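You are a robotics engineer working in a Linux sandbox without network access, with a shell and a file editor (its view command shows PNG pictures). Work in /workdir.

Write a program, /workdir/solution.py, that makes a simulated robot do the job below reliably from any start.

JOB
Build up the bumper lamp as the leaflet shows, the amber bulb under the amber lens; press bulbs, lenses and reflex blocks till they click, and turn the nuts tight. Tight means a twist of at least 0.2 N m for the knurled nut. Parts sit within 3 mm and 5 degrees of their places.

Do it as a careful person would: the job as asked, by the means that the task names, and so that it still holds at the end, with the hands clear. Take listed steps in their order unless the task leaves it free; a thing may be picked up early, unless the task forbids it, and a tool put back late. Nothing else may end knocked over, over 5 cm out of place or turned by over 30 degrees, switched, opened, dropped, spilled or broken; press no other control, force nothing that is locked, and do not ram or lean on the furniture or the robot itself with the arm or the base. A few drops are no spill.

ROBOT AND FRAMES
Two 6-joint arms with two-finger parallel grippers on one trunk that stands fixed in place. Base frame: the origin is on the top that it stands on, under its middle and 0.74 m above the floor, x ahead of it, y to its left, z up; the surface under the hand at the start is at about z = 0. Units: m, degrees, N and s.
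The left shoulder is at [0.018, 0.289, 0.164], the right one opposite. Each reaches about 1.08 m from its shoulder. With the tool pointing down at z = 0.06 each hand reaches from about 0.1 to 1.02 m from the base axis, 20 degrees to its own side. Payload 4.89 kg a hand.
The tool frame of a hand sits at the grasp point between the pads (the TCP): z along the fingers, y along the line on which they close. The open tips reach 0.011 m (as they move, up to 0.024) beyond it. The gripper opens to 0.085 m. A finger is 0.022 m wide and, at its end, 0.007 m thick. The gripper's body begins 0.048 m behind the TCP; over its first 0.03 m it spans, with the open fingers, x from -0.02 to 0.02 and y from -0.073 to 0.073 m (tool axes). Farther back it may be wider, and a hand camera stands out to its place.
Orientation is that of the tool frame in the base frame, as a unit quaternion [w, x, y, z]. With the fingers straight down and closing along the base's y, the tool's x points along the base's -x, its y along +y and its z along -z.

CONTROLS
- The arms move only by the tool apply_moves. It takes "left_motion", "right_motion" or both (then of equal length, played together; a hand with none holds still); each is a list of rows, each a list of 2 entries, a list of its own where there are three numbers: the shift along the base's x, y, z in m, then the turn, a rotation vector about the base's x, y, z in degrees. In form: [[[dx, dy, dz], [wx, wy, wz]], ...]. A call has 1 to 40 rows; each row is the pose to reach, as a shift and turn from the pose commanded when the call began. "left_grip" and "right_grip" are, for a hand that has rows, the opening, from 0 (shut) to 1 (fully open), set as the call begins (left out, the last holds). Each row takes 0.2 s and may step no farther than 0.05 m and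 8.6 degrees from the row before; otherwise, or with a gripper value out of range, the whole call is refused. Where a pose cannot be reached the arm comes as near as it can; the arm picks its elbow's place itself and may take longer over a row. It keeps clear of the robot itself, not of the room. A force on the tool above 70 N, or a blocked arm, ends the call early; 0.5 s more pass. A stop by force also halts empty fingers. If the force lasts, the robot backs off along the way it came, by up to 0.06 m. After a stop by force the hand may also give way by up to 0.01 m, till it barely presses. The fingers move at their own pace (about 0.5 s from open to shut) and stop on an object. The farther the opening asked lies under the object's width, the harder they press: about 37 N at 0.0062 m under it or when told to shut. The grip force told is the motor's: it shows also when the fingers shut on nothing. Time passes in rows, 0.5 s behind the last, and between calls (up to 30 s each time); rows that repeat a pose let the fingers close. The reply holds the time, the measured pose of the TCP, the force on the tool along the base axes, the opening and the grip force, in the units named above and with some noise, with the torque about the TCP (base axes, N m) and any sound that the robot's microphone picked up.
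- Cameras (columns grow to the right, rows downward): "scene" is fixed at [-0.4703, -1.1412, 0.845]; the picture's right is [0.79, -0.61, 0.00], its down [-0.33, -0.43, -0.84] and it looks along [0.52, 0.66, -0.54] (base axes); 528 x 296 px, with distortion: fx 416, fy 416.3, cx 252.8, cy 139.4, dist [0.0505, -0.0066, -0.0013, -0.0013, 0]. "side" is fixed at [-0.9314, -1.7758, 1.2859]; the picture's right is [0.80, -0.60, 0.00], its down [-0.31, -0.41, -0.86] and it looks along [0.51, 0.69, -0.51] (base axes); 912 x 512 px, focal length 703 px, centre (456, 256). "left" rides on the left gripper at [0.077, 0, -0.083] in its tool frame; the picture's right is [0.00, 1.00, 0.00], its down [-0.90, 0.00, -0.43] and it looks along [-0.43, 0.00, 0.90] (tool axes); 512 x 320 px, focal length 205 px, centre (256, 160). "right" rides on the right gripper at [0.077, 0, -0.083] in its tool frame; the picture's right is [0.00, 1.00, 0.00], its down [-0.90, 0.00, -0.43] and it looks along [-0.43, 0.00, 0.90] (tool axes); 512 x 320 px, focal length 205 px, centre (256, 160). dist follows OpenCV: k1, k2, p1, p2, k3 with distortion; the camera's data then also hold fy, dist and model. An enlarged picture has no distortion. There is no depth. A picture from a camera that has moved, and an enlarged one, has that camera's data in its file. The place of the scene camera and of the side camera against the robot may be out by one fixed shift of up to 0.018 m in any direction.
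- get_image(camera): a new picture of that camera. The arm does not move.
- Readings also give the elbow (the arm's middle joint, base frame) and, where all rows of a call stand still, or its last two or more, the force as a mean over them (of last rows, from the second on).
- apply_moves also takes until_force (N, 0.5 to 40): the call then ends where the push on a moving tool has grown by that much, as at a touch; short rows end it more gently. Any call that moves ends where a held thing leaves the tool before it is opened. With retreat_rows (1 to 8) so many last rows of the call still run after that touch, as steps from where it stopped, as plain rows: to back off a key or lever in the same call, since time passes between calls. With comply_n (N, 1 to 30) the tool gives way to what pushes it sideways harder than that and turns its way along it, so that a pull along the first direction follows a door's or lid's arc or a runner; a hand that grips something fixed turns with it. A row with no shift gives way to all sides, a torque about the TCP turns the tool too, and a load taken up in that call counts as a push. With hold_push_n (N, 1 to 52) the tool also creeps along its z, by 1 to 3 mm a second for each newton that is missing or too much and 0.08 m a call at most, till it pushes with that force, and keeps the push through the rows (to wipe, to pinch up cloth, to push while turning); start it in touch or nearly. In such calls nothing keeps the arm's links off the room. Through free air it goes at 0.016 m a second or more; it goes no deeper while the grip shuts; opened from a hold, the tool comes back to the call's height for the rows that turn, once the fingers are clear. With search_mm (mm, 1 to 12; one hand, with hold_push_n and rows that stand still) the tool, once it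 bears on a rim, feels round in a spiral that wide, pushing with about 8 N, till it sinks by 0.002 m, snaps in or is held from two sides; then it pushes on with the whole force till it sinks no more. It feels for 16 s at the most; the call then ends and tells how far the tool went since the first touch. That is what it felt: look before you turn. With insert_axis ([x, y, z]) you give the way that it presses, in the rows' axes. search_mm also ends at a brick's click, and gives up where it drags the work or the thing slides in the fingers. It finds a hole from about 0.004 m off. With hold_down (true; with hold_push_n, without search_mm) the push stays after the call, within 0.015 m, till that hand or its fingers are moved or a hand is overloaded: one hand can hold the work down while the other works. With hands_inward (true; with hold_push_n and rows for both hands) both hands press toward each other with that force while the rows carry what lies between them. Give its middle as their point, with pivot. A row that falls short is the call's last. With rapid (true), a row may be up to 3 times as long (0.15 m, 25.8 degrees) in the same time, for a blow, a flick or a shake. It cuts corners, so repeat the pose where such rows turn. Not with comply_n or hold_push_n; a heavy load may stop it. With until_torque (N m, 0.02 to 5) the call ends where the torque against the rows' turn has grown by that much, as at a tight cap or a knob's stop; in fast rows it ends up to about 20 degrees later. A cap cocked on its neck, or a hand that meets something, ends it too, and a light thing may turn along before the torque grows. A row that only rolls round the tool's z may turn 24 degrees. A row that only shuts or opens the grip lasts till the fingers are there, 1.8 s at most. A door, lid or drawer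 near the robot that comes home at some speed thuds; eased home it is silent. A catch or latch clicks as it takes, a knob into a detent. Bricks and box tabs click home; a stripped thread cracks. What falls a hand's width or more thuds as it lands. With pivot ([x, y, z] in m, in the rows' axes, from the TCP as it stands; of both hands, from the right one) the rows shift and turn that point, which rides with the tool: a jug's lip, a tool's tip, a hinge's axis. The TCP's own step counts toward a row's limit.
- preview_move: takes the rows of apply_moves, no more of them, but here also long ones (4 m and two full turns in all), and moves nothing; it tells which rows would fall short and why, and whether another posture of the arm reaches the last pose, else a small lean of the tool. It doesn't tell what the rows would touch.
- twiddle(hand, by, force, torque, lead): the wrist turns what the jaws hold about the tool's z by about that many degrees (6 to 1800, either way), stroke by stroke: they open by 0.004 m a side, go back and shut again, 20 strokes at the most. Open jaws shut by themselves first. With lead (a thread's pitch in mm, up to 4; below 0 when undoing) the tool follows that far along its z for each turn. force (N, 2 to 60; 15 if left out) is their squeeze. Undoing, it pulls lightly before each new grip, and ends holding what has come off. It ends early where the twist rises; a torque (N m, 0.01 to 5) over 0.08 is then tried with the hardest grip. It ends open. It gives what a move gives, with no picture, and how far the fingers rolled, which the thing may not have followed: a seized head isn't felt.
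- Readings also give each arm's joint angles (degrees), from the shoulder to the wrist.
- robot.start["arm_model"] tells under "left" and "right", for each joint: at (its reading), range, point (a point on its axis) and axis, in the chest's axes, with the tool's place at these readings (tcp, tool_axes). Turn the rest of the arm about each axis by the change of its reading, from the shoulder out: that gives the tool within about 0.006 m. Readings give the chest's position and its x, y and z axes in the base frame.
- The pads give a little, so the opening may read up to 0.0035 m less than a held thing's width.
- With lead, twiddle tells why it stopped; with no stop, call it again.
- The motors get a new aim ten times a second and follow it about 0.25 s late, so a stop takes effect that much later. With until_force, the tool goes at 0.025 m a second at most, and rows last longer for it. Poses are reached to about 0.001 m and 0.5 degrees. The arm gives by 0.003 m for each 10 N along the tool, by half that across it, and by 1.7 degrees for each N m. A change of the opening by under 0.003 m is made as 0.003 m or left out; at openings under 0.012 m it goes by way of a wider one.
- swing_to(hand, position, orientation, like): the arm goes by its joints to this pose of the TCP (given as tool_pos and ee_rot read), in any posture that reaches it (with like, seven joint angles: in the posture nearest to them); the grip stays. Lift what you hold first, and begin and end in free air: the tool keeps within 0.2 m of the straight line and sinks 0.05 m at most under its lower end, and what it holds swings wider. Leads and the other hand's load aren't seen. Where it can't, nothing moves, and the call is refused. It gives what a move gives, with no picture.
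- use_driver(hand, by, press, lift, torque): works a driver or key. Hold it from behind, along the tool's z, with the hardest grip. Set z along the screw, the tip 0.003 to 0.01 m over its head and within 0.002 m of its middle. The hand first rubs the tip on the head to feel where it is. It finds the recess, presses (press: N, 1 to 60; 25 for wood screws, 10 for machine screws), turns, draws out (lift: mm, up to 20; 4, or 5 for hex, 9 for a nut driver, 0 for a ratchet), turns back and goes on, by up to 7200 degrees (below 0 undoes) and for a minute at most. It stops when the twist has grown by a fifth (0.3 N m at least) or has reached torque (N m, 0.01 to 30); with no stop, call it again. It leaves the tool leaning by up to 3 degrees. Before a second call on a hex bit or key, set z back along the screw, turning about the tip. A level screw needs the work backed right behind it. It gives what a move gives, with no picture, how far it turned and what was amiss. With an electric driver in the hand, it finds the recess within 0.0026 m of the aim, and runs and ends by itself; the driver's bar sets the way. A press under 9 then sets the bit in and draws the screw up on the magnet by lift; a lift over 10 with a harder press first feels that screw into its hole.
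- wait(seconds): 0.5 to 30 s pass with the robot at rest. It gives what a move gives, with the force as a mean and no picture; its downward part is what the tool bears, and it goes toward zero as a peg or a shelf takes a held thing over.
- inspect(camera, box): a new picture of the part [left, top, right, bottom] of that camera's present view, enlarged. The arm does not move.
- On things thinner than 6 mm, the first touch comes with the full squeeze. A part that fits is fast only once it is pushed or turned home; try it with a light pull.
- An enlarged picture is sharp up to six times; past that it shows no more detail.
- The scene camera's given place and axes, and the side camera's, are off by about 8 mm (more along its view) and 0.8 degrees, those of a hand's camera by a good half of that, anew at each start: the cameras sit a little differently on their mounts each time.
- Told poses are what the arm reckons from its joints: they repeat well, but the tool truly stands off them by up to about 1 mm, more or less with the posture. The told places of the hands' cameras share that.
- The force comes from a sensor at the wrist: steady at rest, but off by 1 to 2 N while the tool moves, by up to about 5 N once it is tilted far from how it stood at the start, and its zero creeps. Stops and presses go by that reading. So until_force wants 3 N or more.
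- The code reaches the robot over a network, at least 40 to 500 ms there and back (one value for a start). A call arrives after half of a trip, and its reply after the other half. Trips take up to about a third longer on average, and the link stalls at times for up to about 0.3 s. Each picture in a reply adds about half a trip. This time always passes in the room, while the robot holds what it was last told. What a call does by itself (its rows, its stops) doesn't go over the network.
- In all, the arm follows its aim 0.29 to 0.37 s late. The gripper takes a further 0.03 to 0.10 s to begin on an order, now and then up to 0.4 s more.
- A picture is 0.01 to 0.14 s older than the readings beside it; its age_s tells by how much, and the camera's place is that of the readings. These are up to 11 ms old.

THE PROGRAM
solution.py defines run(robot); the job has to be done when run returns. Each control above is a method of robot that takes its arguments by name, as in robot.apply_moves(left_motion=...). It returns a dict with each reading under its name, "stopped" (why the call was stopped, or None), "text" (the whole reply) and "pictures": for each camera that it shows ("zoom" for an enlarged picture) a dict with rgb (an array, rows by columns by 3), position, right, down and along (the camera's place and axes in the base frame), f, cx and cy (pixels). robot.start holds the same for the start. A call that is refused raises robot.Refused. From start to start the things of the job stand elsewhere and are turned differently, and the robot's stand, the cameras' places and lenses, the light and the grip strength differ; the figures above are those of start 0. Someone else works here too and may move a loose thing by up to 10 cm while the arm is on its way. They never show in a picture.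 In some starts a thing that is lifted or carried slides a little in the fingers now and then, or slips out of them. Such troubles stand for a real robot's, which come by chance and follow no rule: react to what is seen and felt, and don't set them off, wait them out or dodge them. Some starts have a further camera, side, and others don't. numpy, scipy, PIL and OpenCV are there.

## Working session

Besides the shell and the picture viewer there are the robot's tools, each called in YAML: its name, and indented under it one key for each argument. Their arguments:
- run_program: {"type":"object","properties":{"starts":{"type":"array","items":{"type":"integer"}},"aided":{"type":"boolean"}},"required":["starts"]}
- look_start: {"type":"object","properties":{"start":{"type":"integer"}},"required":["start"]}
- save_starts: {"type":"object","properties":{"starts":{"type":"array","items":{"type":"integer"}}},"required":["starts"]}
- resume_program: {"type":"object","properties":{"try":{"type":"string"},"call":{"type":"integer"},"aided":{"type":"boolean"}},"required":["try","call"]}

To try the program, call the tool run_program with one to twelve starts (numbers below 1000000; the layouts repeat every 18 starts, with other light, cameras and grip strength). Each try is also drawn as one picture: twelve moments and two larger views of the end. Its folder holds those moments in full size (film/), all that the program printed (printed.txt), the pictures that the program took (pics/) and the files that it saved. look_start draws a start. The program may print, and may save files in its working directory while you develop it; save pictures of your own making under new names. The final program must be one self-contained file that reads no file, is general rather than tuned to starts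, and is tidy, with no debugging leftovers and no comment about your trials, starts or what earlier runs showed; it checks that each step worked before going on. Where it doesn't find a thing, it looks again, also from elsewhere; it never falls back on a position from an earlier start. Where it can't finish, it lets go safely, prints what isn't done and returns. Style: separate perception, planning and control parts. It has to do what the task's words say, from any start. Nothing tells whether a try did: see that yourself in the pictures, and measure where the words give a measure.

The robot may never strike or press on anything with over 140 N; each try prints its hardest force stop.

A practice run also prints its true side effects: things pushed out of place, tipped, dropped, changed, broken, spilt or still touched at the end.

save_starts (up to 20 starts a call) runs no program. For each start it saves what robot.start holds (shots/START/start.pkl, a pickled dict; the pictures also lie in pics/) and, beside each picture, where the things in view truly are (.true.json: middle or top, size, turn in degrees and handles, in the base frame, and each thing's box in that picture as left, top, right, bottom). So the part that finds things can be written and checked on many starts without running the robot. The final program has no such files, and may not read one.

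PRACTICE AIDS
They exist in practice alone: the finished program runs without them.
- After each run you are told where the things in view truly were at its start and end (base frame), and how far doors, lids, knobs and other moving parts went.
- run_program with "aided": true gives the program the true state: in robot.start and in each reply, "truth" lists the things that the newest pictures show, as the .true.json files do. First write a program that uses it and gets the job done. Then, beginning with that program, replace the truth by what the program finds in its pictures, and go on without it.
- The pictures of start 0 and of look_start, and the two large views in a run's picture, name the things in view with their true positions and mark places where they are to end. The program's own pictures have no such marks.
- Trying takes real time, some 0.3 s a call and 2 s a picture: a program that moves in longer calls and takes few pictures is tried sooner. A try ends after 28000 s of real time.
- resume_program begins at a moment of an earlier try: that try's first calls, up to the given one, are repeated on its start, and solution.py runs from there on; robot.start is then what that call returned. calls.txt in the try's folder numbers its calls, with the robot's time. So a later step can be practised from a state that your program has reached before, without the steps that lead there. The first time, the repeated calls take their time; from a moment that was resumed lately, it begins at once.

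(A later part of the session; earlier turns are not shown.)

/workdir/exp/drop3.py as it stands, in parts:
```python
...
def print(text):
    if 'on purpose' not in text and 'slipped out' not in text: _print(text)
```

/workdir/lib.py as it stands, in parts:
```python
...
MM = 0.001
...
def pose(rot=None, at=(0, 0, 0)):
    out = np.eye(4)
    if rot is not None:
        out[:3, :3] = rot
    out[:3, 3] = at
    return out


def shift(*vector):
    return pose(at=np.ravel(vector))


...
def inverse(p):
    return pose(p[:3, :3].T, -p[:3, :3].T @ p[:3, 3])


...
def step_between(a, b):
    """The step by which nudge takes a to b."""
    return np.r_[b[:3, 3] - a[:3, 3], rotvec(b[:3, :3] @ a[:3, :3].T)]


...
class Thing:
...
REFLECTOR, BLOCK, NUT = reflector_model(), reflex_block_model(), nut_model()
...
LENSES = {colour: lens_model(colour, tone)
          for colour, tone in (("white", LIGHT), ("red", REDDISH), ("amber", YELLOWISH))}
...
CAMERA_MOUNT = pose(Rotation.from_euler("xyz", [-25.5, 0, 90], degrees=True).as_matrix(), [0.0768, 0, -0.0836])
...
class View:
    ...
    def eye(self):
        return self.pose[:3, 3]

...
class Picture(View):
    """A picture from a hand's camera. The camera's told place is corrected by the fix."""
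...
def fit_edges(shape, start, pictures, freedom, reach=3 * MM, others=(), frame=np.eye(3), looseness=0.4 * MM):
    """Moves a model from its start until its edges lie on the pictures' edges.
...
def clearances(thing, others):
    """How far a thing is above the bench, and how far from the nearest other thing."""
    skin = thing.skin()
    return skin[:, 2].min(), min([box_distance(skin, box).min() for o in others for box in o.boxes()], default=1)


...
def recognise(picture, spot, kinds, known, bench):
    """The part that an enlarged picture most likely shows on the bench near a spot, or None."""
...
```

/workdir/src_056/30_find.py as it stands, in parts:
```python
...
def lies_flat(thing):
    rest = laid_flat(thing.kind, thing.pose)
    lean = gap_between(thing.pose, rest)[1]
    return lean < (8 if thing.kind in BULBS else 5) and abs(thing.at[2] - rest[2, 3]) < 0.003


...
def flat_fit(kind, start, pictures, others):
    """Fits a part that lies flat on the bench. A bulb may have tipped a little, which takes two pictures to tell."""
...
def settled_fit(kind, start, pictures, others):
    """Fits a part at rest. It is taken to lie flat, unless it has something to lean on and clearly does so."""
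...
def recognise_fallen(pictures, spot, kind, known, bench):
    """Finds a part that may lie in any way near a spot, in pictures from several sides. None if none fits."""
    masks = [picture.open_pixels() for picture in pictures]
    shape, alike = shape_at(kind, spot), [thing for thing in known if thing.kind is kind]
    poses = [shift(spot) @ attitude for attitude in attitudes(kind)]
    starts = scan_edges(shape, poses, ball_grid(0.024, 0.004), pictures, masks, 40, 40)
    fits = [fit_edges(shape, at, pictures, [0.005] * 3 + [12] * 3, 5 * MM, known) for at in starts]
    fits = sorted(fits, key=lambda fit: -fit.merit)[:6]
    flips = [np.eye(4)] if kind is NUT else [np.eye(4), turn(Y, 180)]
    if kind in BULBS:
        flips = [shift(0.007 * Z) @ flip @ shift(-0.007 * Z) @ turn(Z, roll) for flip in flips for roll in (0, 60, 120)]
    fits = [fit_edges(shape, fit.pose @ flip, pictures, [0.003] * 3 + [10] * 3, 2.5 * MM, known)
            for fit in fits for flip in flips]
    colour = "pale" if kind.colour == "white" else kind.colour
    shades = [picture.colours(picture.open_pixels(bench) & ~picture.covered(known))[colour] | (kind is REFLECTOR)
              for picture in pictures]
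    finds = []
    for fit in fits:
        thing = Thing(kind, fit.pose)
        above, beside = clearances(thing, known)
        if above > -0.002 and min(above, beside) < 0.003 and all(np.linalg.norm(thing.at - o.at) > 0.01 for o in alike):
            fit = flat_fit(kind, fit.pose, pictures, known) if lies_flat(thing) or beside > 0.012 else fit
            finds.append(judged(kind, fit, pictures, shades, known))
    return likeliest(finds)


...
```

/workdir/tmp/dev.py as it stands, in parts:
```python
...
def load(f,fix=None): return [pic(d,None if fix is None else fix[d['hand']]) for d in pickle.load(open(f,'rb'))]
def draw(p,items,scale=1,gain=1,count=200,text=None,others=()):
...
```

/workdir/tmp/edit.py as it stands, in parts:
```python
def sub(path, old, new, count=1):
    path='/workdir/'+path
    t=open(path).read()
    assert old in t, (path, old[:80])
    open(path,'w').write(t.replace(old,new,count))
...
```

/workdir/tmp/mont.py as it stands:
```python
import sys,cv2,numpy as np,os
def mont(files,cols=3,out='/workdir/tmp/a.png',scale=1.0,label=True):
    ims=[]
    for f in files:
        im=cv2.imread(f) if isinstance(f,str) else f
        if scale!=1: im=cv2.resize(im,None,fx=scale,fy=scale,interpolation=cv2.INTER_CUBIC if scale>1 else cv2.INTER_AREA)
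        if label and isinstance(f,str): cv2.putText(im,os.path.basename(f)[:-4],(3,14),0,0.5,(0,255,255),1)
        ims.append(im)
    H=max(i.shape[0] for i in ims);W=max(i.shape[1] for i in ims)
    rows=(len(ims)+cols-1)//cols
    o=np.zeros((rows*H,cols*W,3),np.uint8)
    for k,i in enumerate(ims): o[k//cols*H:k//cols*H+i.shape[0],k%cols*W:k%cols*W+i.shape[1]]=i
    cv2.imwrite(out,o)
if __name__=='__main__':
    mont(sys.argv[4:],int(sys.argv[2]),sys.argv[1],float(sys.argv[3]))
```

View /workdir/tmp/a.png

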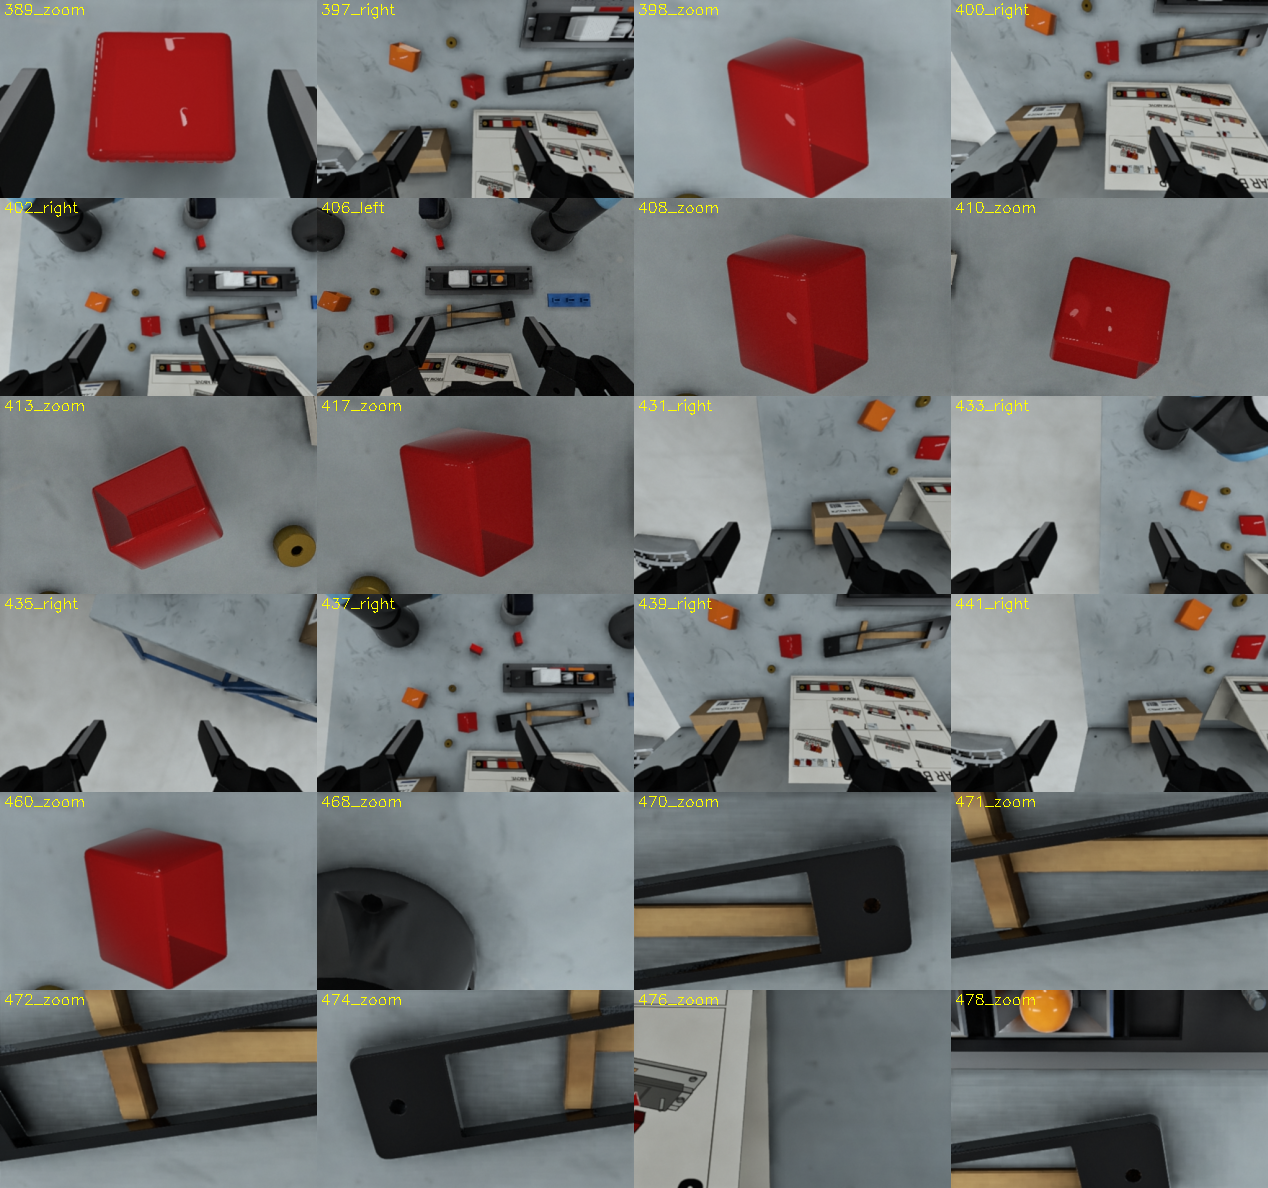

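```bash
cd /workdir && sed -n 137,215p src/10_shape.py; cat runs/058_start816/pics/398_zoom.json; sed -n 1,60p src/20_picture.py
```

```text
    kind.rests.append(kind.rests[0] @ turn(X, 180))
    return kind


def bulb_shape(tone=None):
    """The black wedge base and the glass; without a tone, the glass only hides what is behind it."""
    profile = ((5.5, 14), (8.9, 18), (9.95, 22), (9.95, 35), (8.1, 39.1), (5.3, 41.1), (1, 42))
    glass = np.concatenate([ring(radius, z, 20) for radius, z in profile])
    shape = Shape(21).body(np.r_[rectangle(6.8, 1.8, 0), block_of(8, 3, 1.2, 13.9)], DARK).solid(glass)
    return shape if tone is None else shape.outline(glass, tone)


def bulb_model(name, colour, tone):
    rests = [shift(0.01 * Z) @ turn(Y, 90) @ turn(Z, roll) for roll in (0, -45, 45, 90)]
    boxes = [box_of(block_of(10, 10, -7, 21)), box_of(block_of(8, 3, -21, -7))]
    return Kind(name, colour, bulb_shape(tone), boxes, rests, range(0, 360, 12))


def lens_model(colour, tone):
    points = np.r_[rounded(27.9, 19.3, 2.1, 0.9), rounded(29.7, 21.1, 3.9, 3.5), rounded(29.7, 21.1, 3.9, 50.5),
                   rounded(28, 19.4, 2.4, 52.6), rectangle(24.5, 17, 53.7)]
    return boxy_part(colour + " lens", colour, Shape(26.75).body(points, tone), (60, 43.2, 53.5), 3.9)


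def reflex_block_model():
    points = np.r_[block_of(10.95, 21.45, 0.3, 23.9), rectangle(8.85, 19.35, 26)]
    return boxy_part("reflex block", "red", Shape(13).body(points, REDDISH), (22, 43.2, 26), 3.0)


def nut_shape(tone):
    return Shape(7.5).body(np.r_[ring(12.1, 0), ring(12.9, 0.8), ring(12.9, 14.2), ring(12.1, 15)], tone)


def nut_model():
    return Kind("nut", "brass", nut_shape(BRASSY), [box_of(block_of(13, 13, -7.5, 7.5))], [shift(0.0075 * Z)], range(1))


def bezel_model():
    shape = Shape(5.75).outline(np.r_[rounded(167.8, 28.9, 6, 0.2), rounded(167.8, 28.9, 6, 11.3)], DARK)
    pieces = []
    for side, z in ((-1, 0.2), (1, 11.3)):
        shape.window(rectangle(121.8, 22.55, z), side * Z, DARK)
        shape.loop(ring(4, 11.3, 12) + 150 * side * X, Z, DARK)
        pieces += [block_of(165, 3.15, 0.2, 11.3, (0, 25.75 * side)), block_of(23, 27, 0.2, 11.3, (144.8 * side, 0))]
    for piece in pieces:
        shape.solid(piece)
    boxes = [box_of(piece - shape.origin) for piece in pieces]
    return Kind("bezel", "black", shape, boxes, [shift(0.015 * Z)], range(0, 180, 3))


def mirroring(bezel_shape):
    """The bezel for when its window's long walls mirror the bench, so that their top edges show instead."""
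    shape, window = copy.deepcopy(bezel_shape), rectangle(121.8, 22.55, 11.3)
    other = np.any(np.abs(shape.edges[:, 3, 1:2]) < 0.999, axis=1) | (np.abs(shape.edges[:, 0, 1]) > 0.025)
    shape.edges, shape.creases = shape.edges[other], shape.creases[other]
    return shape.lines(window[::2], window[1::2], Z)


BAYS, END_BAYS, STUDS = (-64, 0, 64), (-109, 109), (-150, 150)
FLOOR, RIM, SOCKET_TOP, STUD_TOP, STRIP_PLACE = 24, 30.2, 37.5, 55, (37.5, 11.1)
THREAD_PITCH, THREAD_TURNS = 1.0, 6


def housing_model():
    shape = Shape().body(block_of(168, 28.9, 11.1, RIM), DARK).loop(rectangle(121.7, 23.05, RIM), Z)
    shape.loop(rectangle(189.7, 50.45, 11.1, (0, 6.5)), Z).solid(block_of(189.7, 50.45, 0, 11, (0, 6.5)))
    pieces = [block_of(190, 51, 0, 11, (0, 6.5)), block_of(168, 29, 0, RIM), block_of(187, 19, 0, 25)]
    for x in BAYS:
        shape.loop(rectangle(11.1, 6.7, SOCKET_TOP, (x, 0)), Z, LIGHT)
        shape.loop(rectangle(8.3, 3.3, SOCKET_TOP - 0.2, (x, 0)), Z, DARK)
        shape.loop(rectangle(26.1, 4.6, STRIP_PLACE[1], (x, STRIP_PLACE[0])), Z, X)
        pieces.append(block_of(11.5, 7, FLOOR, SOCKET_TOP + 0.5, (x, 0)))
    for x in STUDS:
        shape.body(np.r_[ring(2.9, RIM, 12), ring(2.9, STUD_TOP, 12)] + x * X, LIGHT)
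        pieces.append(block_of(3, 3, RIM, STUD_TOP, (x, 0)))
    facing_the_robot = range(30, 151, 3)  # it is bolted down with its strips toward the front of the bench
    return Kind("housing", "dark", shape, [box_of(piece) for piece in pieces], yaws=facing_the_robot)


{"position": [0.246, -0.1602, 0.3655], "right": [0.0016, 1.0, 0.0014], "down": [0.8664, -0.002, 0.4993], "along": [0.4993, 0.0004, -0.8664], "f": 1195.0, "cx": 290.9, "cy": 308.4, "age_s": 0.027}

# ======================================================================================
# Perception: pictures
# ======================================================================================

def is_blank(rgb):
    """Whether most of a picture is washed out or black."""
    return np.mean((rgb.min(axis=2) > 245) | (rgb.max(axis=2) < 8)) > 0.5


class View:
    """What a hand's camera can see from one posture of the robot."""

    def __init__(self, camera, focal, tool, opening, rods):
        self.pose, self.f, self.tool, self.opening, self.rods = camera, focal, tool, opening, rods
        self.size, self.centre = WIDE_SIZE, WIDE_SIZE / 2 - 0.5

    @property
    def eye(self):
        return self.pose[:3, 3]

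    def project(self, points):
        local = (points - self.eye) @ self.pose[:3, :3]
        return local[..., :2] / np.maximum(local[..., 2:], 1e-3) * self.f + self.centre

    def rays(self, pixels):
        flat = (np.asarray(pixels, float) - self.centre) / self.f
        return np.concatenate([flat, np.ones_like(flat[..., :1])], axis=-1) @ self.pose[:3, :3].T

    def on_level(self, pixels, height):
        rays = self.rays(pixels)
        return self.eye + rays * (height - self.eye[2]) / rays[..., 2:]

    def scale(self, point):
        """Pixels for each metre at that point."""
        return self.f / ((point - self.eye) @ self.pose[:3, 2])

    def shows(self, points, others=()):
        """Which points are in the picture and hidden neither by the robot nor by other things."""
        pixels = self.project(points)
        seen = np.all((pixels >= 2) & (pixels <= self.size - 3), axis=1)
        seen &= (points - self.eye) @ self.pose[:3, 2] > 0.01
        into = inverse(self.tool)
        fingers = finger_solids(round(self.opening / MM))
        seen[seen] = ~behind_solids(carry(into, points[seen]), carry(into, self.eye), fingers, -0.0012)
        for thing in others:
            outline = self.project(thing.corners(0.002))
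            near = seen & np.all((pixels >= outline.min(axis=0)) & (pixels <= outline.max(axis=0)), axis=1)
            if near.any():
                into = inverse(thing.pose)
                seen[near] = ~behind_solids(carry(into, points[near]), carry(into, self.eye),
                                            thing.kind.shape.solids, -0.0001)
        if seen.any():
            seen[seen] = self._past_rods(points[seen] - self.eye)
        return seen

    def _past_rods(self, sights):
        starts, ends, radii = self.rods
        counts = (np.linalg.norm(ends - starts, axis=1) / radii * 1.5).astype(int) + 2
```

```bash
cd /workdir && sed -n 1,76p src/10_shape.py; cat src/25_edges.py
```

```text
# ======================================================================================
# Models of the things (sizes in this part are in millimetres)
# ======================================================================================

ANY, LIGHT, DARK = np.zeros(3), np.full(3, 1 / 3), np.full(3, -1 / 3)
REDDISH, YELLOWISH, BLUISH = np.array([1, -0.5, -0.5]), np.array([0.3, 0.7, -1]), np.array([-1, 0.2, 0.8])
WARM, BRASSY, BRASS_ON_BLACK = np.array([0.9, 0.2, -0.3]), np.array([0, 1.5, -1.5]), np.array([0.13, 1.63, -1.37])


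class Shape:
    """The edges by which a thing is seen. An edge's tone tells how its inner side differs in colour."""

    def __init__(self, middle=0.0):
        self.origin = middle * Z
        self.edges = np.zeros((0, 6, 3))  # start, end, the two faces' normals, inward, tone
        self.creases = np.zeros(0, bool)
        self.solids = []

    def _add(self, start, end, first, second, inward, tone, creases):
        columns = (start - self.origin) * MM, (end - self.origin) * MM, first, second, inward, tone
        self.edges = np.r_[self.edges, np.stack(np.broadcast_arrays(*columns), axis=1)]
        self.creases = np.r_[self.creases, np.full(len(start), creases)]
        return self

    def solid(self, points):
        """A convex piece that hides what lies behind it."""
        self.solids.append(np.unique(ConvexHull((points - self.origin) * MM).equations.round(7), axis=0))
        return self

    def outline(self, points, tone):
        """The outline of a convex piece, from whichever side it is seen."""
        hull = ConvexHull(points)
        face, corner = np.nonzero(hull.neighbors > np.arange(len(hull.simplices))[:, None])
        first, second = hull.equations[face, :3], hull.equations[hull.neighbors[face, corner], :3]
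        bent = np.sum(first * second, axis=1) < 0.99999
        start, end = (points[hull.simplices[face, (corner + k) % 3]][bent] for k in (1, 2))
        return self._add(start, end, first[bent], second[bent], -unit(first + second)[bent], tone, False)

    def body(self, points, tone):
        return self.outline(points, tone).solid(points)

    def window(self, points, facing, tone):
        """The rim of an opening that one looks through."""
        following = np.roll(points, -1, axis=0)
        walls = unit(np.cross(Z, following - points))
        return self._add(points, following, facing, walls, -unit(facing + walls), tone, False)

    def lines(self, start, end, facing):
        return self._add(start, end, facing, facing, unit(np.cross(facing, end - start)), ANY, True)

    def loop(self, points, facing, tone=ANY):
        """A flat closed line that shows from the side it is facing."""
        following = np.roll(points, -1, axis=0)
        inward = unit(np.cross(facing, following - points))
        inward *= np.sign(np.sum(inward * (points.mean(axis=0) - points)))
        return self._add(points, following, facing, facing, inward, tone, True)

    def in_any_light(self):
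        """The same shape for when its pale parts may be shaded, and so darker than what is behind them."""
        shape = copy.deepcopy(self)
        shape.edges[shape.edges[:, 5].sum(axis=1) > 0.5, 5] = ANY
        return shape


def block_of(half_x, half_y, low, high, centre=(0, 0)):
    return np.r_[rectangle(half_x, half_y, low, centre), rectangle(half_x, half_y, high, centre)]


def box_of(points):
    low, high = points.min(axis=0) * MM, points.max(axis=0) * MM
    return shift((low + high) / 2), (high - low) / 2


@dataclass(eq=False)


# ======================================================================================
# Perception: fitting a model's edges to pictures
# ======================================================================================

SWELL = 0.1 * MM  # by about so much do glare and shade make a thing look larger or smaller


def edge_points(shape, at, picture, count):
    """Evenly spread points on the edges that face the camera: (points, image normals pointing in, tones)."""
    start, end, first, second, inward, tone = shape.edges.transpose(1, 0, 2)
    eye = carry(inverse(at), picture.eye)
    fronts = [np.sum((eye - start) * normal, axis=1) > 0 for normal in (first, second)]
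    shown = np.nonzero((fronts[0] != fronts[1]) | (shape.creases & fronts[0]))[0]
    if len(shown) == 0:
        return np.zeros((0, 3)), np.zeros((0, 2)), np.zeros((0, 3))
    spans = picture.project(carry(at, end[shown])) - picture.project(carry(at, start[shown]))
    lengths = np.linalg.norm(spans, axis=1)
    total = np.cumsum(lengths)
    marks = (np.arange(count) + 0.5) / count * total[-1]
    index = np.searchsorted(total, marks)
    edge, t = shown[index], 1 - (total[index] - marks) / lengths[index]
    local = start[edge] + t[:, None] * (end - start)[edge]
    points = carry(at, local)
    normals = unit(spans[index]) @ [[0, 1], [-1, 0]]
    inside = picture.project(carry(at, local + 1e-4 * inward[edge])) - picture.project(points)
    normals *= np.where(np.sum(inside * normals, axis=1) < 0, -1, 1)[:, None]
    visible = ~behind_solids(local, eye, shape.solids, 0.00015)
    return points[visible], normals[visible], tone[edge][visible]


def hue_apart(slopes, colours, brightness):
    """Colour slopes (..., 3) in which mere shading, even of a coloured face, comes out grey."""
    shading = slopes.mean(axis=-1, keepdims=True)
    return shading + (slopes * colours.mean(axis=-1, keepdims=True) - colours * shading) / (1.5 * brightness + 20)


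def contrast(slopes, tones):
    """How strongly colour slopes (..., 3) speak for edges of those tones."""
    return np.where(np.any(tones != 0, axis=-1), np.sum(slopes * tones, axis=-1),
                    0.7 * np.sqrt(np.mean(slopes ** 2, axis=-1)))


def look_up(image, pixels, border=cv2.BORDER_CONSTANT):
    flat = pixels.reshape(len(pixels), -1, 2).astype(np.float32)
    found = cv2.remap(image, flat, None, cv2.INTER_LINEAR, borderMode=border)
    return found.reshape(pixels.shape[:-1] + image.shape[2:])


def edge_offsets(picture, pixels, normals, tones, reach):
    """How far along each normal the picture's edge lies (pixels), and how clear it is (0 to 1)."""
    steps = np.arange(-int(reach) - 3, int(reach) + 4)
    across = normals @ [[0, 1], [-1, 0]]
    grid = (pixels[:, None, None] + steps[:, None, None] * normals[:, None, None]
            + np.array([-2, 0, 2])[:, None] * across[:, None, None])
    profile = look_up(picture.smooth, grid, cv2.BORDER_REPLICATE).mean(axis=2)
    brightness = profile.mean(axis=(1, 2), keepdims=True)
    slopes = hue_apart((profile[:, 2:] - profile[:, :-2]) / 2, profile[:, 1:-1], brightness)
    strength = contrast(slopes, tones[:, None])
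    before, middle, after = strength[:, :-2], strength[:, 1:-1], strength[:, 2:]
    peaks = np.where((middle >= before) & (middle > after), np.clip(middle, 0, None), 0)
    best = np.argmax(peaks ** 0.7 * np.exp(-(steps[2:-2] / (reach + 1)) ** 2), axis=1)
    rows = np.arange(len(pixels))
    b, m, a = before[rows, best], middle[rows, best], after[rows, best]
    fine = np.clip(0.5 * (a - b) / np.maximum(2 * m - a - b, 1e-6), -0.5, 0.5)
    peak = peaks[rows, best]
    return steps[2:-2][best] + fine, peak ** 2 / (peak ** 2 + 2.0 ** 2)


@dataclass
class Fit:
    """A fitted pose, the share of its edges in view that the pictures bear out, the share in view, and its spread."""
    pose: np.ndarray
    score: float = 0.0
    seen: float = 0.0
    spread: np.ndarray = field(default_factory=lambda: np.eye(6))

    @property
    def merit(self):
        return self.score * np.sqrt(self.seen)


def fit_edges(shape, start, pictures, freedom, reach=3 * MM, others=(), frame=np.eye(3), looseness=0.4 * MM):
    """Moves a model from its start until its edges lie on the pictures' edges.

    freedom tells how far the pose may be off: three shifts and three turns along the frame's axes.
    Where there are several pictures, each may be off on its own by about the looseness.
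    """
    axes = np.kron(np.eye(2), frame)
    size, count = 7 + 2 * len(pictures), 240
    prior = np.eye(size) / (looseness if len(pictures) > 1 else 1e-6) ** 2
    prior[:6, :6], prior[-1, -1] = axes @ np.diag(1 / np.square(freedom)) @ axes.T, 1 / SWELL ** 2
    at, slips, shrink, fit = start, np.zeros((len(pictures), 2)), 0.0, Fit(start)
    for span in np.r_[np.geomspace(reach, 0.5 * MM, 7), 0.4 * MM, 0.4 * MM]:
        rows, misses, weights, scales, in_view = [], [], [], [], 0.0
        for k, picture in enumerate(pictures):
            points, normals, tones = edge_points(shape, at, picture, count)
            seen = picture.shows(points, others)
            if not seen.any():
                continue
            points, normals, tones, in_view = points[seen], normals[seen], tones[seen], in_view + seen.mean()
            scale, pixels = picture.scale(points)[:, None], picture.project(points)
            typical = float(np.median(scale))
            offsets, clear = edge_offsets(picture, pixels + (slips[k] + shrink * normals) * typical, normals, tones,
                                          max(2.0, span * typical))
            lean = -np.sum(normals * (pixels - picture.centre), axis=1) / picture.f
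            pull = np.c_[normals, lean] @ picture.pose[:3, :3].T * scale
            row = np.zeros((len(points), size))
            row[:, :6] = np.c_[pull, np.radians(np.cross(points - at[:3, 3], pull))]
            row[:, 6 + 2 * k:8 + 2 * k], row[:, -1] = normals * typical, typical
            rows.append(row), misses.append(offsets), weights.append(clear)
            scales.append(np.full(len(points), typical))
        if sum(map(len, rows)) < 12:
            return Fit(start)
        rows, misses, weights, scales = map(np.concatenate, (rows, misses, weights, scales))
        moved, change = np.r_[step_between(start, at), slips.ravel(), shrink], np.zeros(size)
        for narrowing in (1, 0.6, 0.4, 0.4):
            width = np.maximum(0.7, narrowing * span * scales)
            trust = weights / (1 + ((misses - rows @ change) / width) ** 2) ** 2 / (4 * width ** 2)
            normal = rows.T @ (rows * trust[:, None]) + prior
            change = np.linalg.solve(normal, rows.T @ (trust * misses) - prior @ moved)
        at, slips, shrink = nudge(at, change[:6]), slips + change[6:-1].reshape(-1, 2), shrink + change[-1]
        close = np.abs(misses - rows @ change) < np.maximum(1.0, 0.3 * MM * scales)
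        fit = Fit(at, float(np.mean(weights * close)), in_view / len(pictures), np.linalg.inv(normal)[:6, :6])
    return fit


def scan_edges(shape, poses, shifts, pictures, masks, best=1, count=90):
    """Tries every pose at every shift and returns those with the best colour slopes under their edges.

    The shifts begin with the nearest ones. They are either the same for all poses or given for each.
    """
    shifts = np.broadcast_to(shifts, (len(poses),) + shifts.shape[-2:])
    stride = np.median(np.linalg.norm(shifts[:, 1] - shifts[:, 0], axis=1))
    scores, counts = np.zeros((2,) + shifts.shape[:2])
    for picture, mask in zip(pictures, masks):
        scale = picture.f / np.linalg.norm(poses[0][:3, 3] - picture.eye)
        blur = max(0.8, 0.6 * stride * scale)
        image = cv2.GaussianBlur(picture.smooth, (0, 0), blur)
        brightness = image.mean(axis=2, keepdims=True)
        slopes = [hue_apart(slope, image, brightness) for slope in np.gradient(image, axis=(1, 0))]
        slopes, mask = np.concatenate(slopes, axis=2) * blur, mask.astype(np.float32)
        for k, at in enumerate(poses):
            points, normals, tones = edge_points(shape, at, picture, count)
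            if len(points) == 0:
                continue
            pixels = picture.project(points[:, None] + shifts[k])
            found, weights = look_up(slopes, pixels), look_up(mask, pixels)
            across = found[..., :3] * normals[:, None, :1] + found[..., 3:] * normals[:, None, 1:]
            strength = contrast(across, tones[:, None])
            scores[k] += np.sum(weights * strength / (np.abs(strength) + 6), axis=0)
            counts[k] += weights.sum(axis=0)
    scores /= counts + 0.3 * count * np.sqrt(len(pictures))
    return [shift(shifts[k, np.argmax(scores[k])]) @ poses[k] for k in np.argsort(-scores.max(axis=1))[:best]]
```

```bash
cd /workdir && sed -n 60,140p src/20_picture.py; grep -n "def picture" -A28 src/65_rig.py
```

```text
        counts = (np.linalg.norm(ends - starts, axis=1) / radii * 1.5).astype(int) + 2
        beads = np.concatenate([np.linspace(*rod) for rod in zip(starts, ends, counts)]) - self.eye
        ahead = beads @ self.pose[:3, 2] > 0
        beads, radii = beads[ahead], np.repeat(radii, counts)[ahead]
        length, along = np.sum(sights * sights, axis=1)[:, None], sights @ beads.T
        t = np.clip(along / length, 0, 1)
        return np.all(np.sum(beads * beads, axis=1) - 2 * t * along + t * t * length > radii ** 2, axis=1)


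class Picture(View):
    """A picture from a hand's camera. The camera's told place is corrected by the fix."""

    def __init__(self, data, fix, hand, tool, opening, rods):
        axes = Rotation.from_matrix(np.c_[data["right"], data["down"], data["along"]]).as_matrix()
        self.told = pose(axes, data["position"])
        super().__init__(self.told @ fix, data["f"], tool, opening, rods)
        self.hand, self.rgb = hand, np.asarray(data["rgb"])
        self.size, self.centre = np.array(self.rgb.shape[1::-1]), np.array([data["cx"], data["cy"]]) - 0.5
        self.smooth = cv2.GaussianBlur(self.rgb.astype(np.float32), (0, 0), 0.8)

    def pixels(self, stride=1):
        return np.stack(np.meshgrid(*(np.arange(stride // 2, n, stride) for n in self.size)), axis=-1)

    def covered(self, things, margin=0.0):
        """The pixels that the things' boxes cover."""
        mask = np.zeros(self.rgb.shape[:2], np.uint8)
        for thing in things:
            for at, half in thing.boxes():
                points = carry(at, corners(half + margin))
                if np.any((points - self.eye) @ self.pose[:3, 2] > 0.01):
                    hull = cv2.convexHull(self.project(points).clip(-2e4, 2e4).round().astype(np.int32))
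                    cv2.fillConvexPoly(mask, hull, 1)
        return mask > 0

    def open_pixels(self, within=None, level=0.0):
        """The pixels that look past the robot at a level (None: at the hand's distance), and into a box if given."""
        grid = self.pixels(4)
        points = (self.eye + 0.13 * self.rays(grid) if level is None else self.on_level(grid, level)).reshape(-1, 3)
        seen = self.shows(points) & (box_distance(points, within) < 0 if within else True)
        seen = cv2.erode(seen.reshape(grid.shape[:2]).astype(np.uint8), np.ones((3, 3), np.uint8))
        return cv2.resize(seen, tuple(self.size.tolist()), interpolation=cv2.INTER_NEAREST) > 0

    def changes(self, before):
        """The pixels that differ from an earlier picture from the same place."""
        old = look_up(before.smooth, before.project(self.on_level(self.pixels(), 0.01)), cv2.BORDER_REPLICATE)
        old *= np.median((self.smooth + 1) / (old + 1), axis=(0, 1))
        near = np.ones((3, 3), np.uint8)
        beyond = np.maximum(self.smooth - cv2.dilate(old, near), cv2.erode(old, near) - self.smooth)
        return np.max(beyond / (old + 30), axis=2) > 0.11

    def colours(self, bench):
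        """Masks by colour, judged against the shade of the pixels that mostly show the bench."""
        u, v = np.moveaxis(self.pixels() / 256 - [1, 0.6], -1, 0).astype(np.float32)
        terms, light = np.stack([np.ones_like(u), u, v, u * u, u * v, v * v], axis=-1), np.log(self.smooth + 2)
        picked = bench[::4, ::4] if bench[::4, ::4].sum() > 100 else np.ones_like(bench[::4, ::4])
        some_terms, some_light = terms[::4, ::4][picked], light[::4, ::4][picked]
        miss = some_light - np.percentile(some_light, 55, axis=0)
        for width in (0.2, 0.12, 0.08):
            plain = np.abs(miss).max(axis=1) <= max(width, np.percentile(np.abs(miss).max(axis=1), 10))
            rows = some_terms[plain]
            shade = np.linalg.solve(rows.T @ rows + np.diag([0, 3, 3, 10, 10, 10]), rows.T @ some_light[plain])
            miss = some_light - some_terms @ shade
        hue, strength, value = cv2.split(cv2.cvtColor(np.exp(light - terms @ shade).astype(np.float32),
                                                      cv2.COLOR_RGB2HSV))
        plain, strong = strength < 0.25, (strength > 0.5) & (value > 0.18)
        glaring = self.smooth[..., 0] > 240  # the picture cuts off what is brighter
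        bright = value > np.where(glaring, 1.1, 1.17)
        return {"red": strong & ((hue < 10) | (hue > 345)),
                "amber": strong & (hue > 14) & (hue < np.where(bright, 52, 33)) & (value > 0.7),
                "brass": strong & (hue > 35) & (hue < 52) & ~bright,
                "brown": ~plain & (strength < 0.6) & (hue > 25) & (hue < 36),
                "blue": strong & (hue > 195) & (hue < 235),
                "white": plain & bright,
                "pale": plain & (value > 0.6),
                "grey": plain & ((value < 0.7) | (value > 1.25)),
                "dark": plain & (value < 0.7),
                "black": (strength < 0.4) & (value < 0.42),
                "odd": (strength > 0.35) | (value < 0.62) | (value > np.where(glaring, 1.13, 1.22))}
94:    def picture(self, arm, around=None):
95-        """A picture from the arm's camera; enlarged to the points, if any are given."""
96-        if around is None:
97-            data = self.robot.get_image(camera=arm.hand)["pictures"][arm.hand]
98-        else:
99-            view = View(arm.tool @ CAMERA_MOUNT @ arm.camera_fix, arm.focal, arm.tool, arm.opening, None)
100-            pixels = view.project(around).clip(0, WIDE_SIZE)
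101-            low, high = pixels.min(axis=0), pixels.max(axis=0)
102-            size = WIDE_SIZE * np.clip(np.max((high - low) / WIDE_SIZE), 1 / 6, 0.99)
103-            low = np.clip((low + high - size) / 2, 0, WIDE_SIZE - size)
104-            box = np.r_[low, low + size].round().astype(int).tolist()
105-            data = self.robot.inspect(camera=arm.hand, box=box)["pictures"]["zoom"]
106-        rods = self.rods(arm, arm.joints, self.other(arm).joints)
107-        return Picture(data, arm.camera_fix, arm.hand, arm.tool, arm.opening, rods)
```

```bash
cd /workdir && grep -n "^CAMERA_MOUNT" -A2 src/*.py; cat > tmp/l816.py <<'E'
from dev import *
import json
def raw(run,n,hand='right'):
    f=glob.glob(f'/workdir/runs/{run}/pics/{n:03d}_*.png')[0]
    d=json.load(open(f[:-4]+'.json')); d['rgb']=cv2.imread(f)[:,:,::-1].copy()
    cam=pose(Rotation.from_matrix(np.c_[d['right'],d['down'],d['along']]).as_matrix(),d['position'])
    rods=(np.array([[5.,5,5]]),np.array([[5.,5,5.1]]),np.array([0.05]))
    return Picture(d,np.eye(4),hand,cam@inverse(CAMERA_MOUNT),0.085,rods)
if __name__=='__main__':
    K=LENSES['red']; spot=np.array([0.393,-0.162,0.012]); bench=(shift(0.3,0,0),np.array([0.32,0.75,0.1]))
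    ims=[]
    for n in (398,408,410,413,417,460):
        p=raw('058_start816',n)
        f=recognise(p,spot,[K,BLOCK],[],bench)
        at=f.thing.pose
        print(n,f.thing.kind.name,round(f.likeness,2),round(f.seen,2),at[:3,3]*1e3,at[2,:3])
        g=fit_edges(K.shape,at,[p],[0.003,0.003,0.002,8,8,8],4*MM)
        g=fit_edges(K.shape,g.pose,[p],[0.003,0.003,0.002,8,8,8],4*MM)
        print('   free',round(g.score,2),g.pose[:3,3]*1e3,g.pose[2,:3],clearances(Thing(K,g.pose),[])[0]*1e3)
        ims+=[draw(p,[(f.thing.kind.shape,at)],text=f'{n} flat'),draw(p,[(K.shape,g.pose)],text='free')]
    mont(ims,4,scale=0.62)
E
cd tmp && python3 l816.py
```

```text
src/15_hand.py:10:CAMERA_MOUNT = pose(Rotation.from_euler("xyz", [-25.5, 0, 90], degrees=True).as_matrix(), [0.0768, 0, -0.0836])
src/15_hand.py-11-MAST_RODS = (np.array([[0, 0, 0.0], [0, 0, 0.1], [-0.075, 0, 0.085]]),
src/15_hand.py-12-             np.array([[0, 0, 0.03], [-0.2, 0, 1.0], [0.055, 0, 0.085]]), np.array([0.055, 0.026, 0.036]))
398 reflex block 0.18 1.0 [ 396.04 -178.97   10.99] [-1.  0.  0.]
   free 0.3 [ 396.65 -180.12   11.19] [-0.98 -0.13  0.14] -23.569650594389667
408 red lens 0.39 1.0 [ 390.75 -157.56   26.44] [ 0. -0.  1.]
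   free 0.46 [ 390.17 -155.76   26.75] [0.09 0.05 0.99] -2.414994213042639
410 red lens 0.5 1.0 [ 390.69 -162.41   21.64] [0. 1. 0.]
   free 0.73 [ 390.64 -161.8    22.3 ] [0.   1.   0.09] -0.9253881131439032
413 red lens 0.58 1.0 [ 397.31 -156.53   29.5 ] [-1.   -0.01 -0.  ]
   free 0.58 [ 396.97 -156.28   30.15] [-1.   -0.02  0.01] -0.12357453327674003
417 red lens 0.29 1.0 [ 392.48 -156.52   21.54] [0. 1. 0.]
   free 0.44 [ 390.61 -157.87   26.42] [-0.05  1.    0.  ] 4.04755698964997
460 red lens 0.23 1.0 [ 399.22 -164.53   21.57] [0. 1. 0.]
   free 0.3 [ 396.87 -163.88   21.09] [0.05 1.   0.01] -1.45060179409702
```

View /workdir/tmp/a.png

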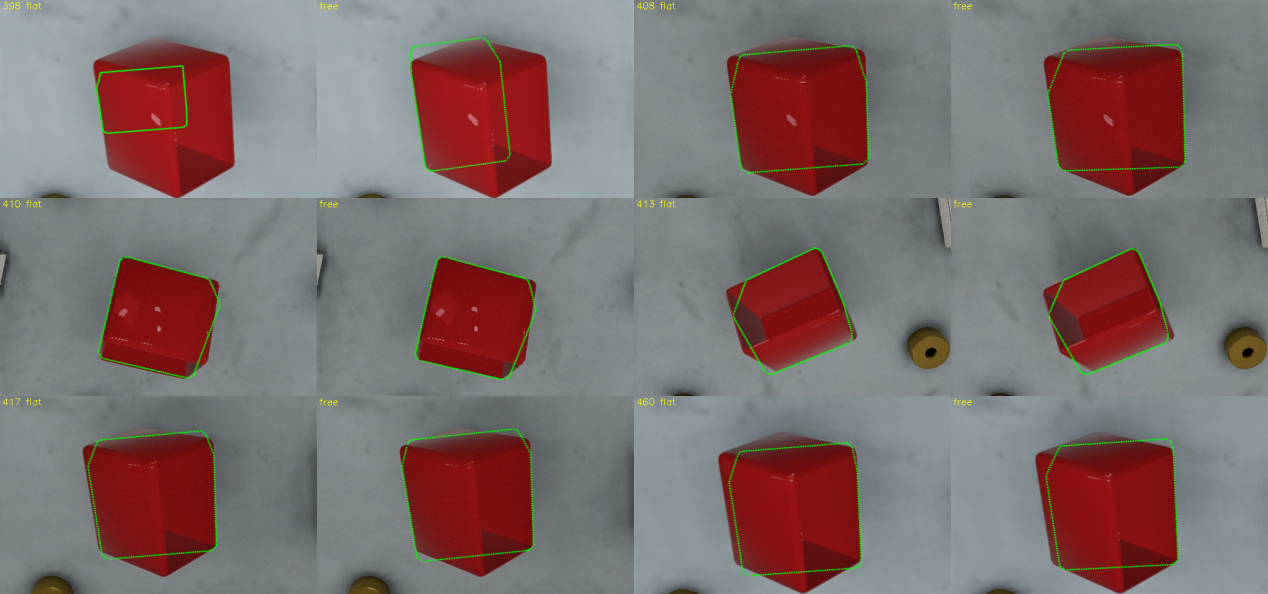

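```bash
cd /workdir && cat > tmp/edit_now.py <<'E'
from edit import sub
sub('/workdir/src/30_find.py','''            fit = flat_fit(kind, fit.pose, pictures, known) if lies_flat(thing) or beside > 0.012 else fit
''','''            if lies_flat(thing) or beside > 0.012:
                flat = flat_fit(kind, fit.pose, pictures, known)
                balanced = not lies_flat(thing) and fit.merit > max(0.6, flat.merit + 0.15)  # as on a bevelled edge
                fit = fit if balanced else flat
''')
E
cd tmp && python3 edit_now.py && cd .. && python3 build.py lib && cat > tmp/l816b.py <<'E'
from l816 import *
K=LENSES['red']; spot=np.array([0.393,-0.162,0.012]); bench=(shift(0.3,0,0),np.array([0.32,0.75,0.1]))
ims=[]
for ns,sp in (((408,410,413),spot),((408,410,413),spot+[0.004,0.005,0.017]),((460,462,465),spot+[0.02,0.0,0.0]),((417,419),spot+[0,-0.02,0])):
    ps=[raw('058_start816',n) for n in ns]
    t=time.time(); f=recognise_fallen(ps,sp,K,[],bench)
    print(ns,f and (round(f.likeness,2),round(f.seen,2),f.thing.at*1e3,f.thing.pose[2,:3],clearances(f.thing,[])[0]*1e3),round(time.time()-t))
    if f:
        ims+=[draw(p,[(K.shape,f.thing.pose)]) for p in ps]
        for p in ps:
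            g=settled_fit(K,f.thing.pose,[p],[]); print('    refit',round(g.merit,2),step_between(f.thing.pose,g.pose)*U)
mont(ims,4,scale=0.62)
E
cd tmp && python3 l816b.py
```

```text
Traceback (most recent call last):
  File "/workdir/tmp/edit_now.py", line 2, in <module>
    sub('/workdir/src/30_find.py','''            fit = flat_fit(kind, fit.pose, pictures, known) if lies_flat(thing) or beside > 0.012 else fit
    ~~~^^^^^^^^^^^^^^^^^^^^^^^^^^^^^^^^^^^^^^^^^^^^^^^^^^^^^^^^^^^^^^^^^^^^^^^^^^^^^^^^^^^^^^^^^^^^^^^^^^^^^^^^^^^^^^^^^^^^^^^^^^^^^^^^^^^^^^^^
  File "/workdir/tmp/edit.py", line 3, in sub
    t=open(path).read()
      ~~~~^^^^^^
FileNotFoundError: [Errno 2] No such file or directory: '/workdir//workdir/src/30_find.py'
bash: cd: tmp: No such file or directory
```

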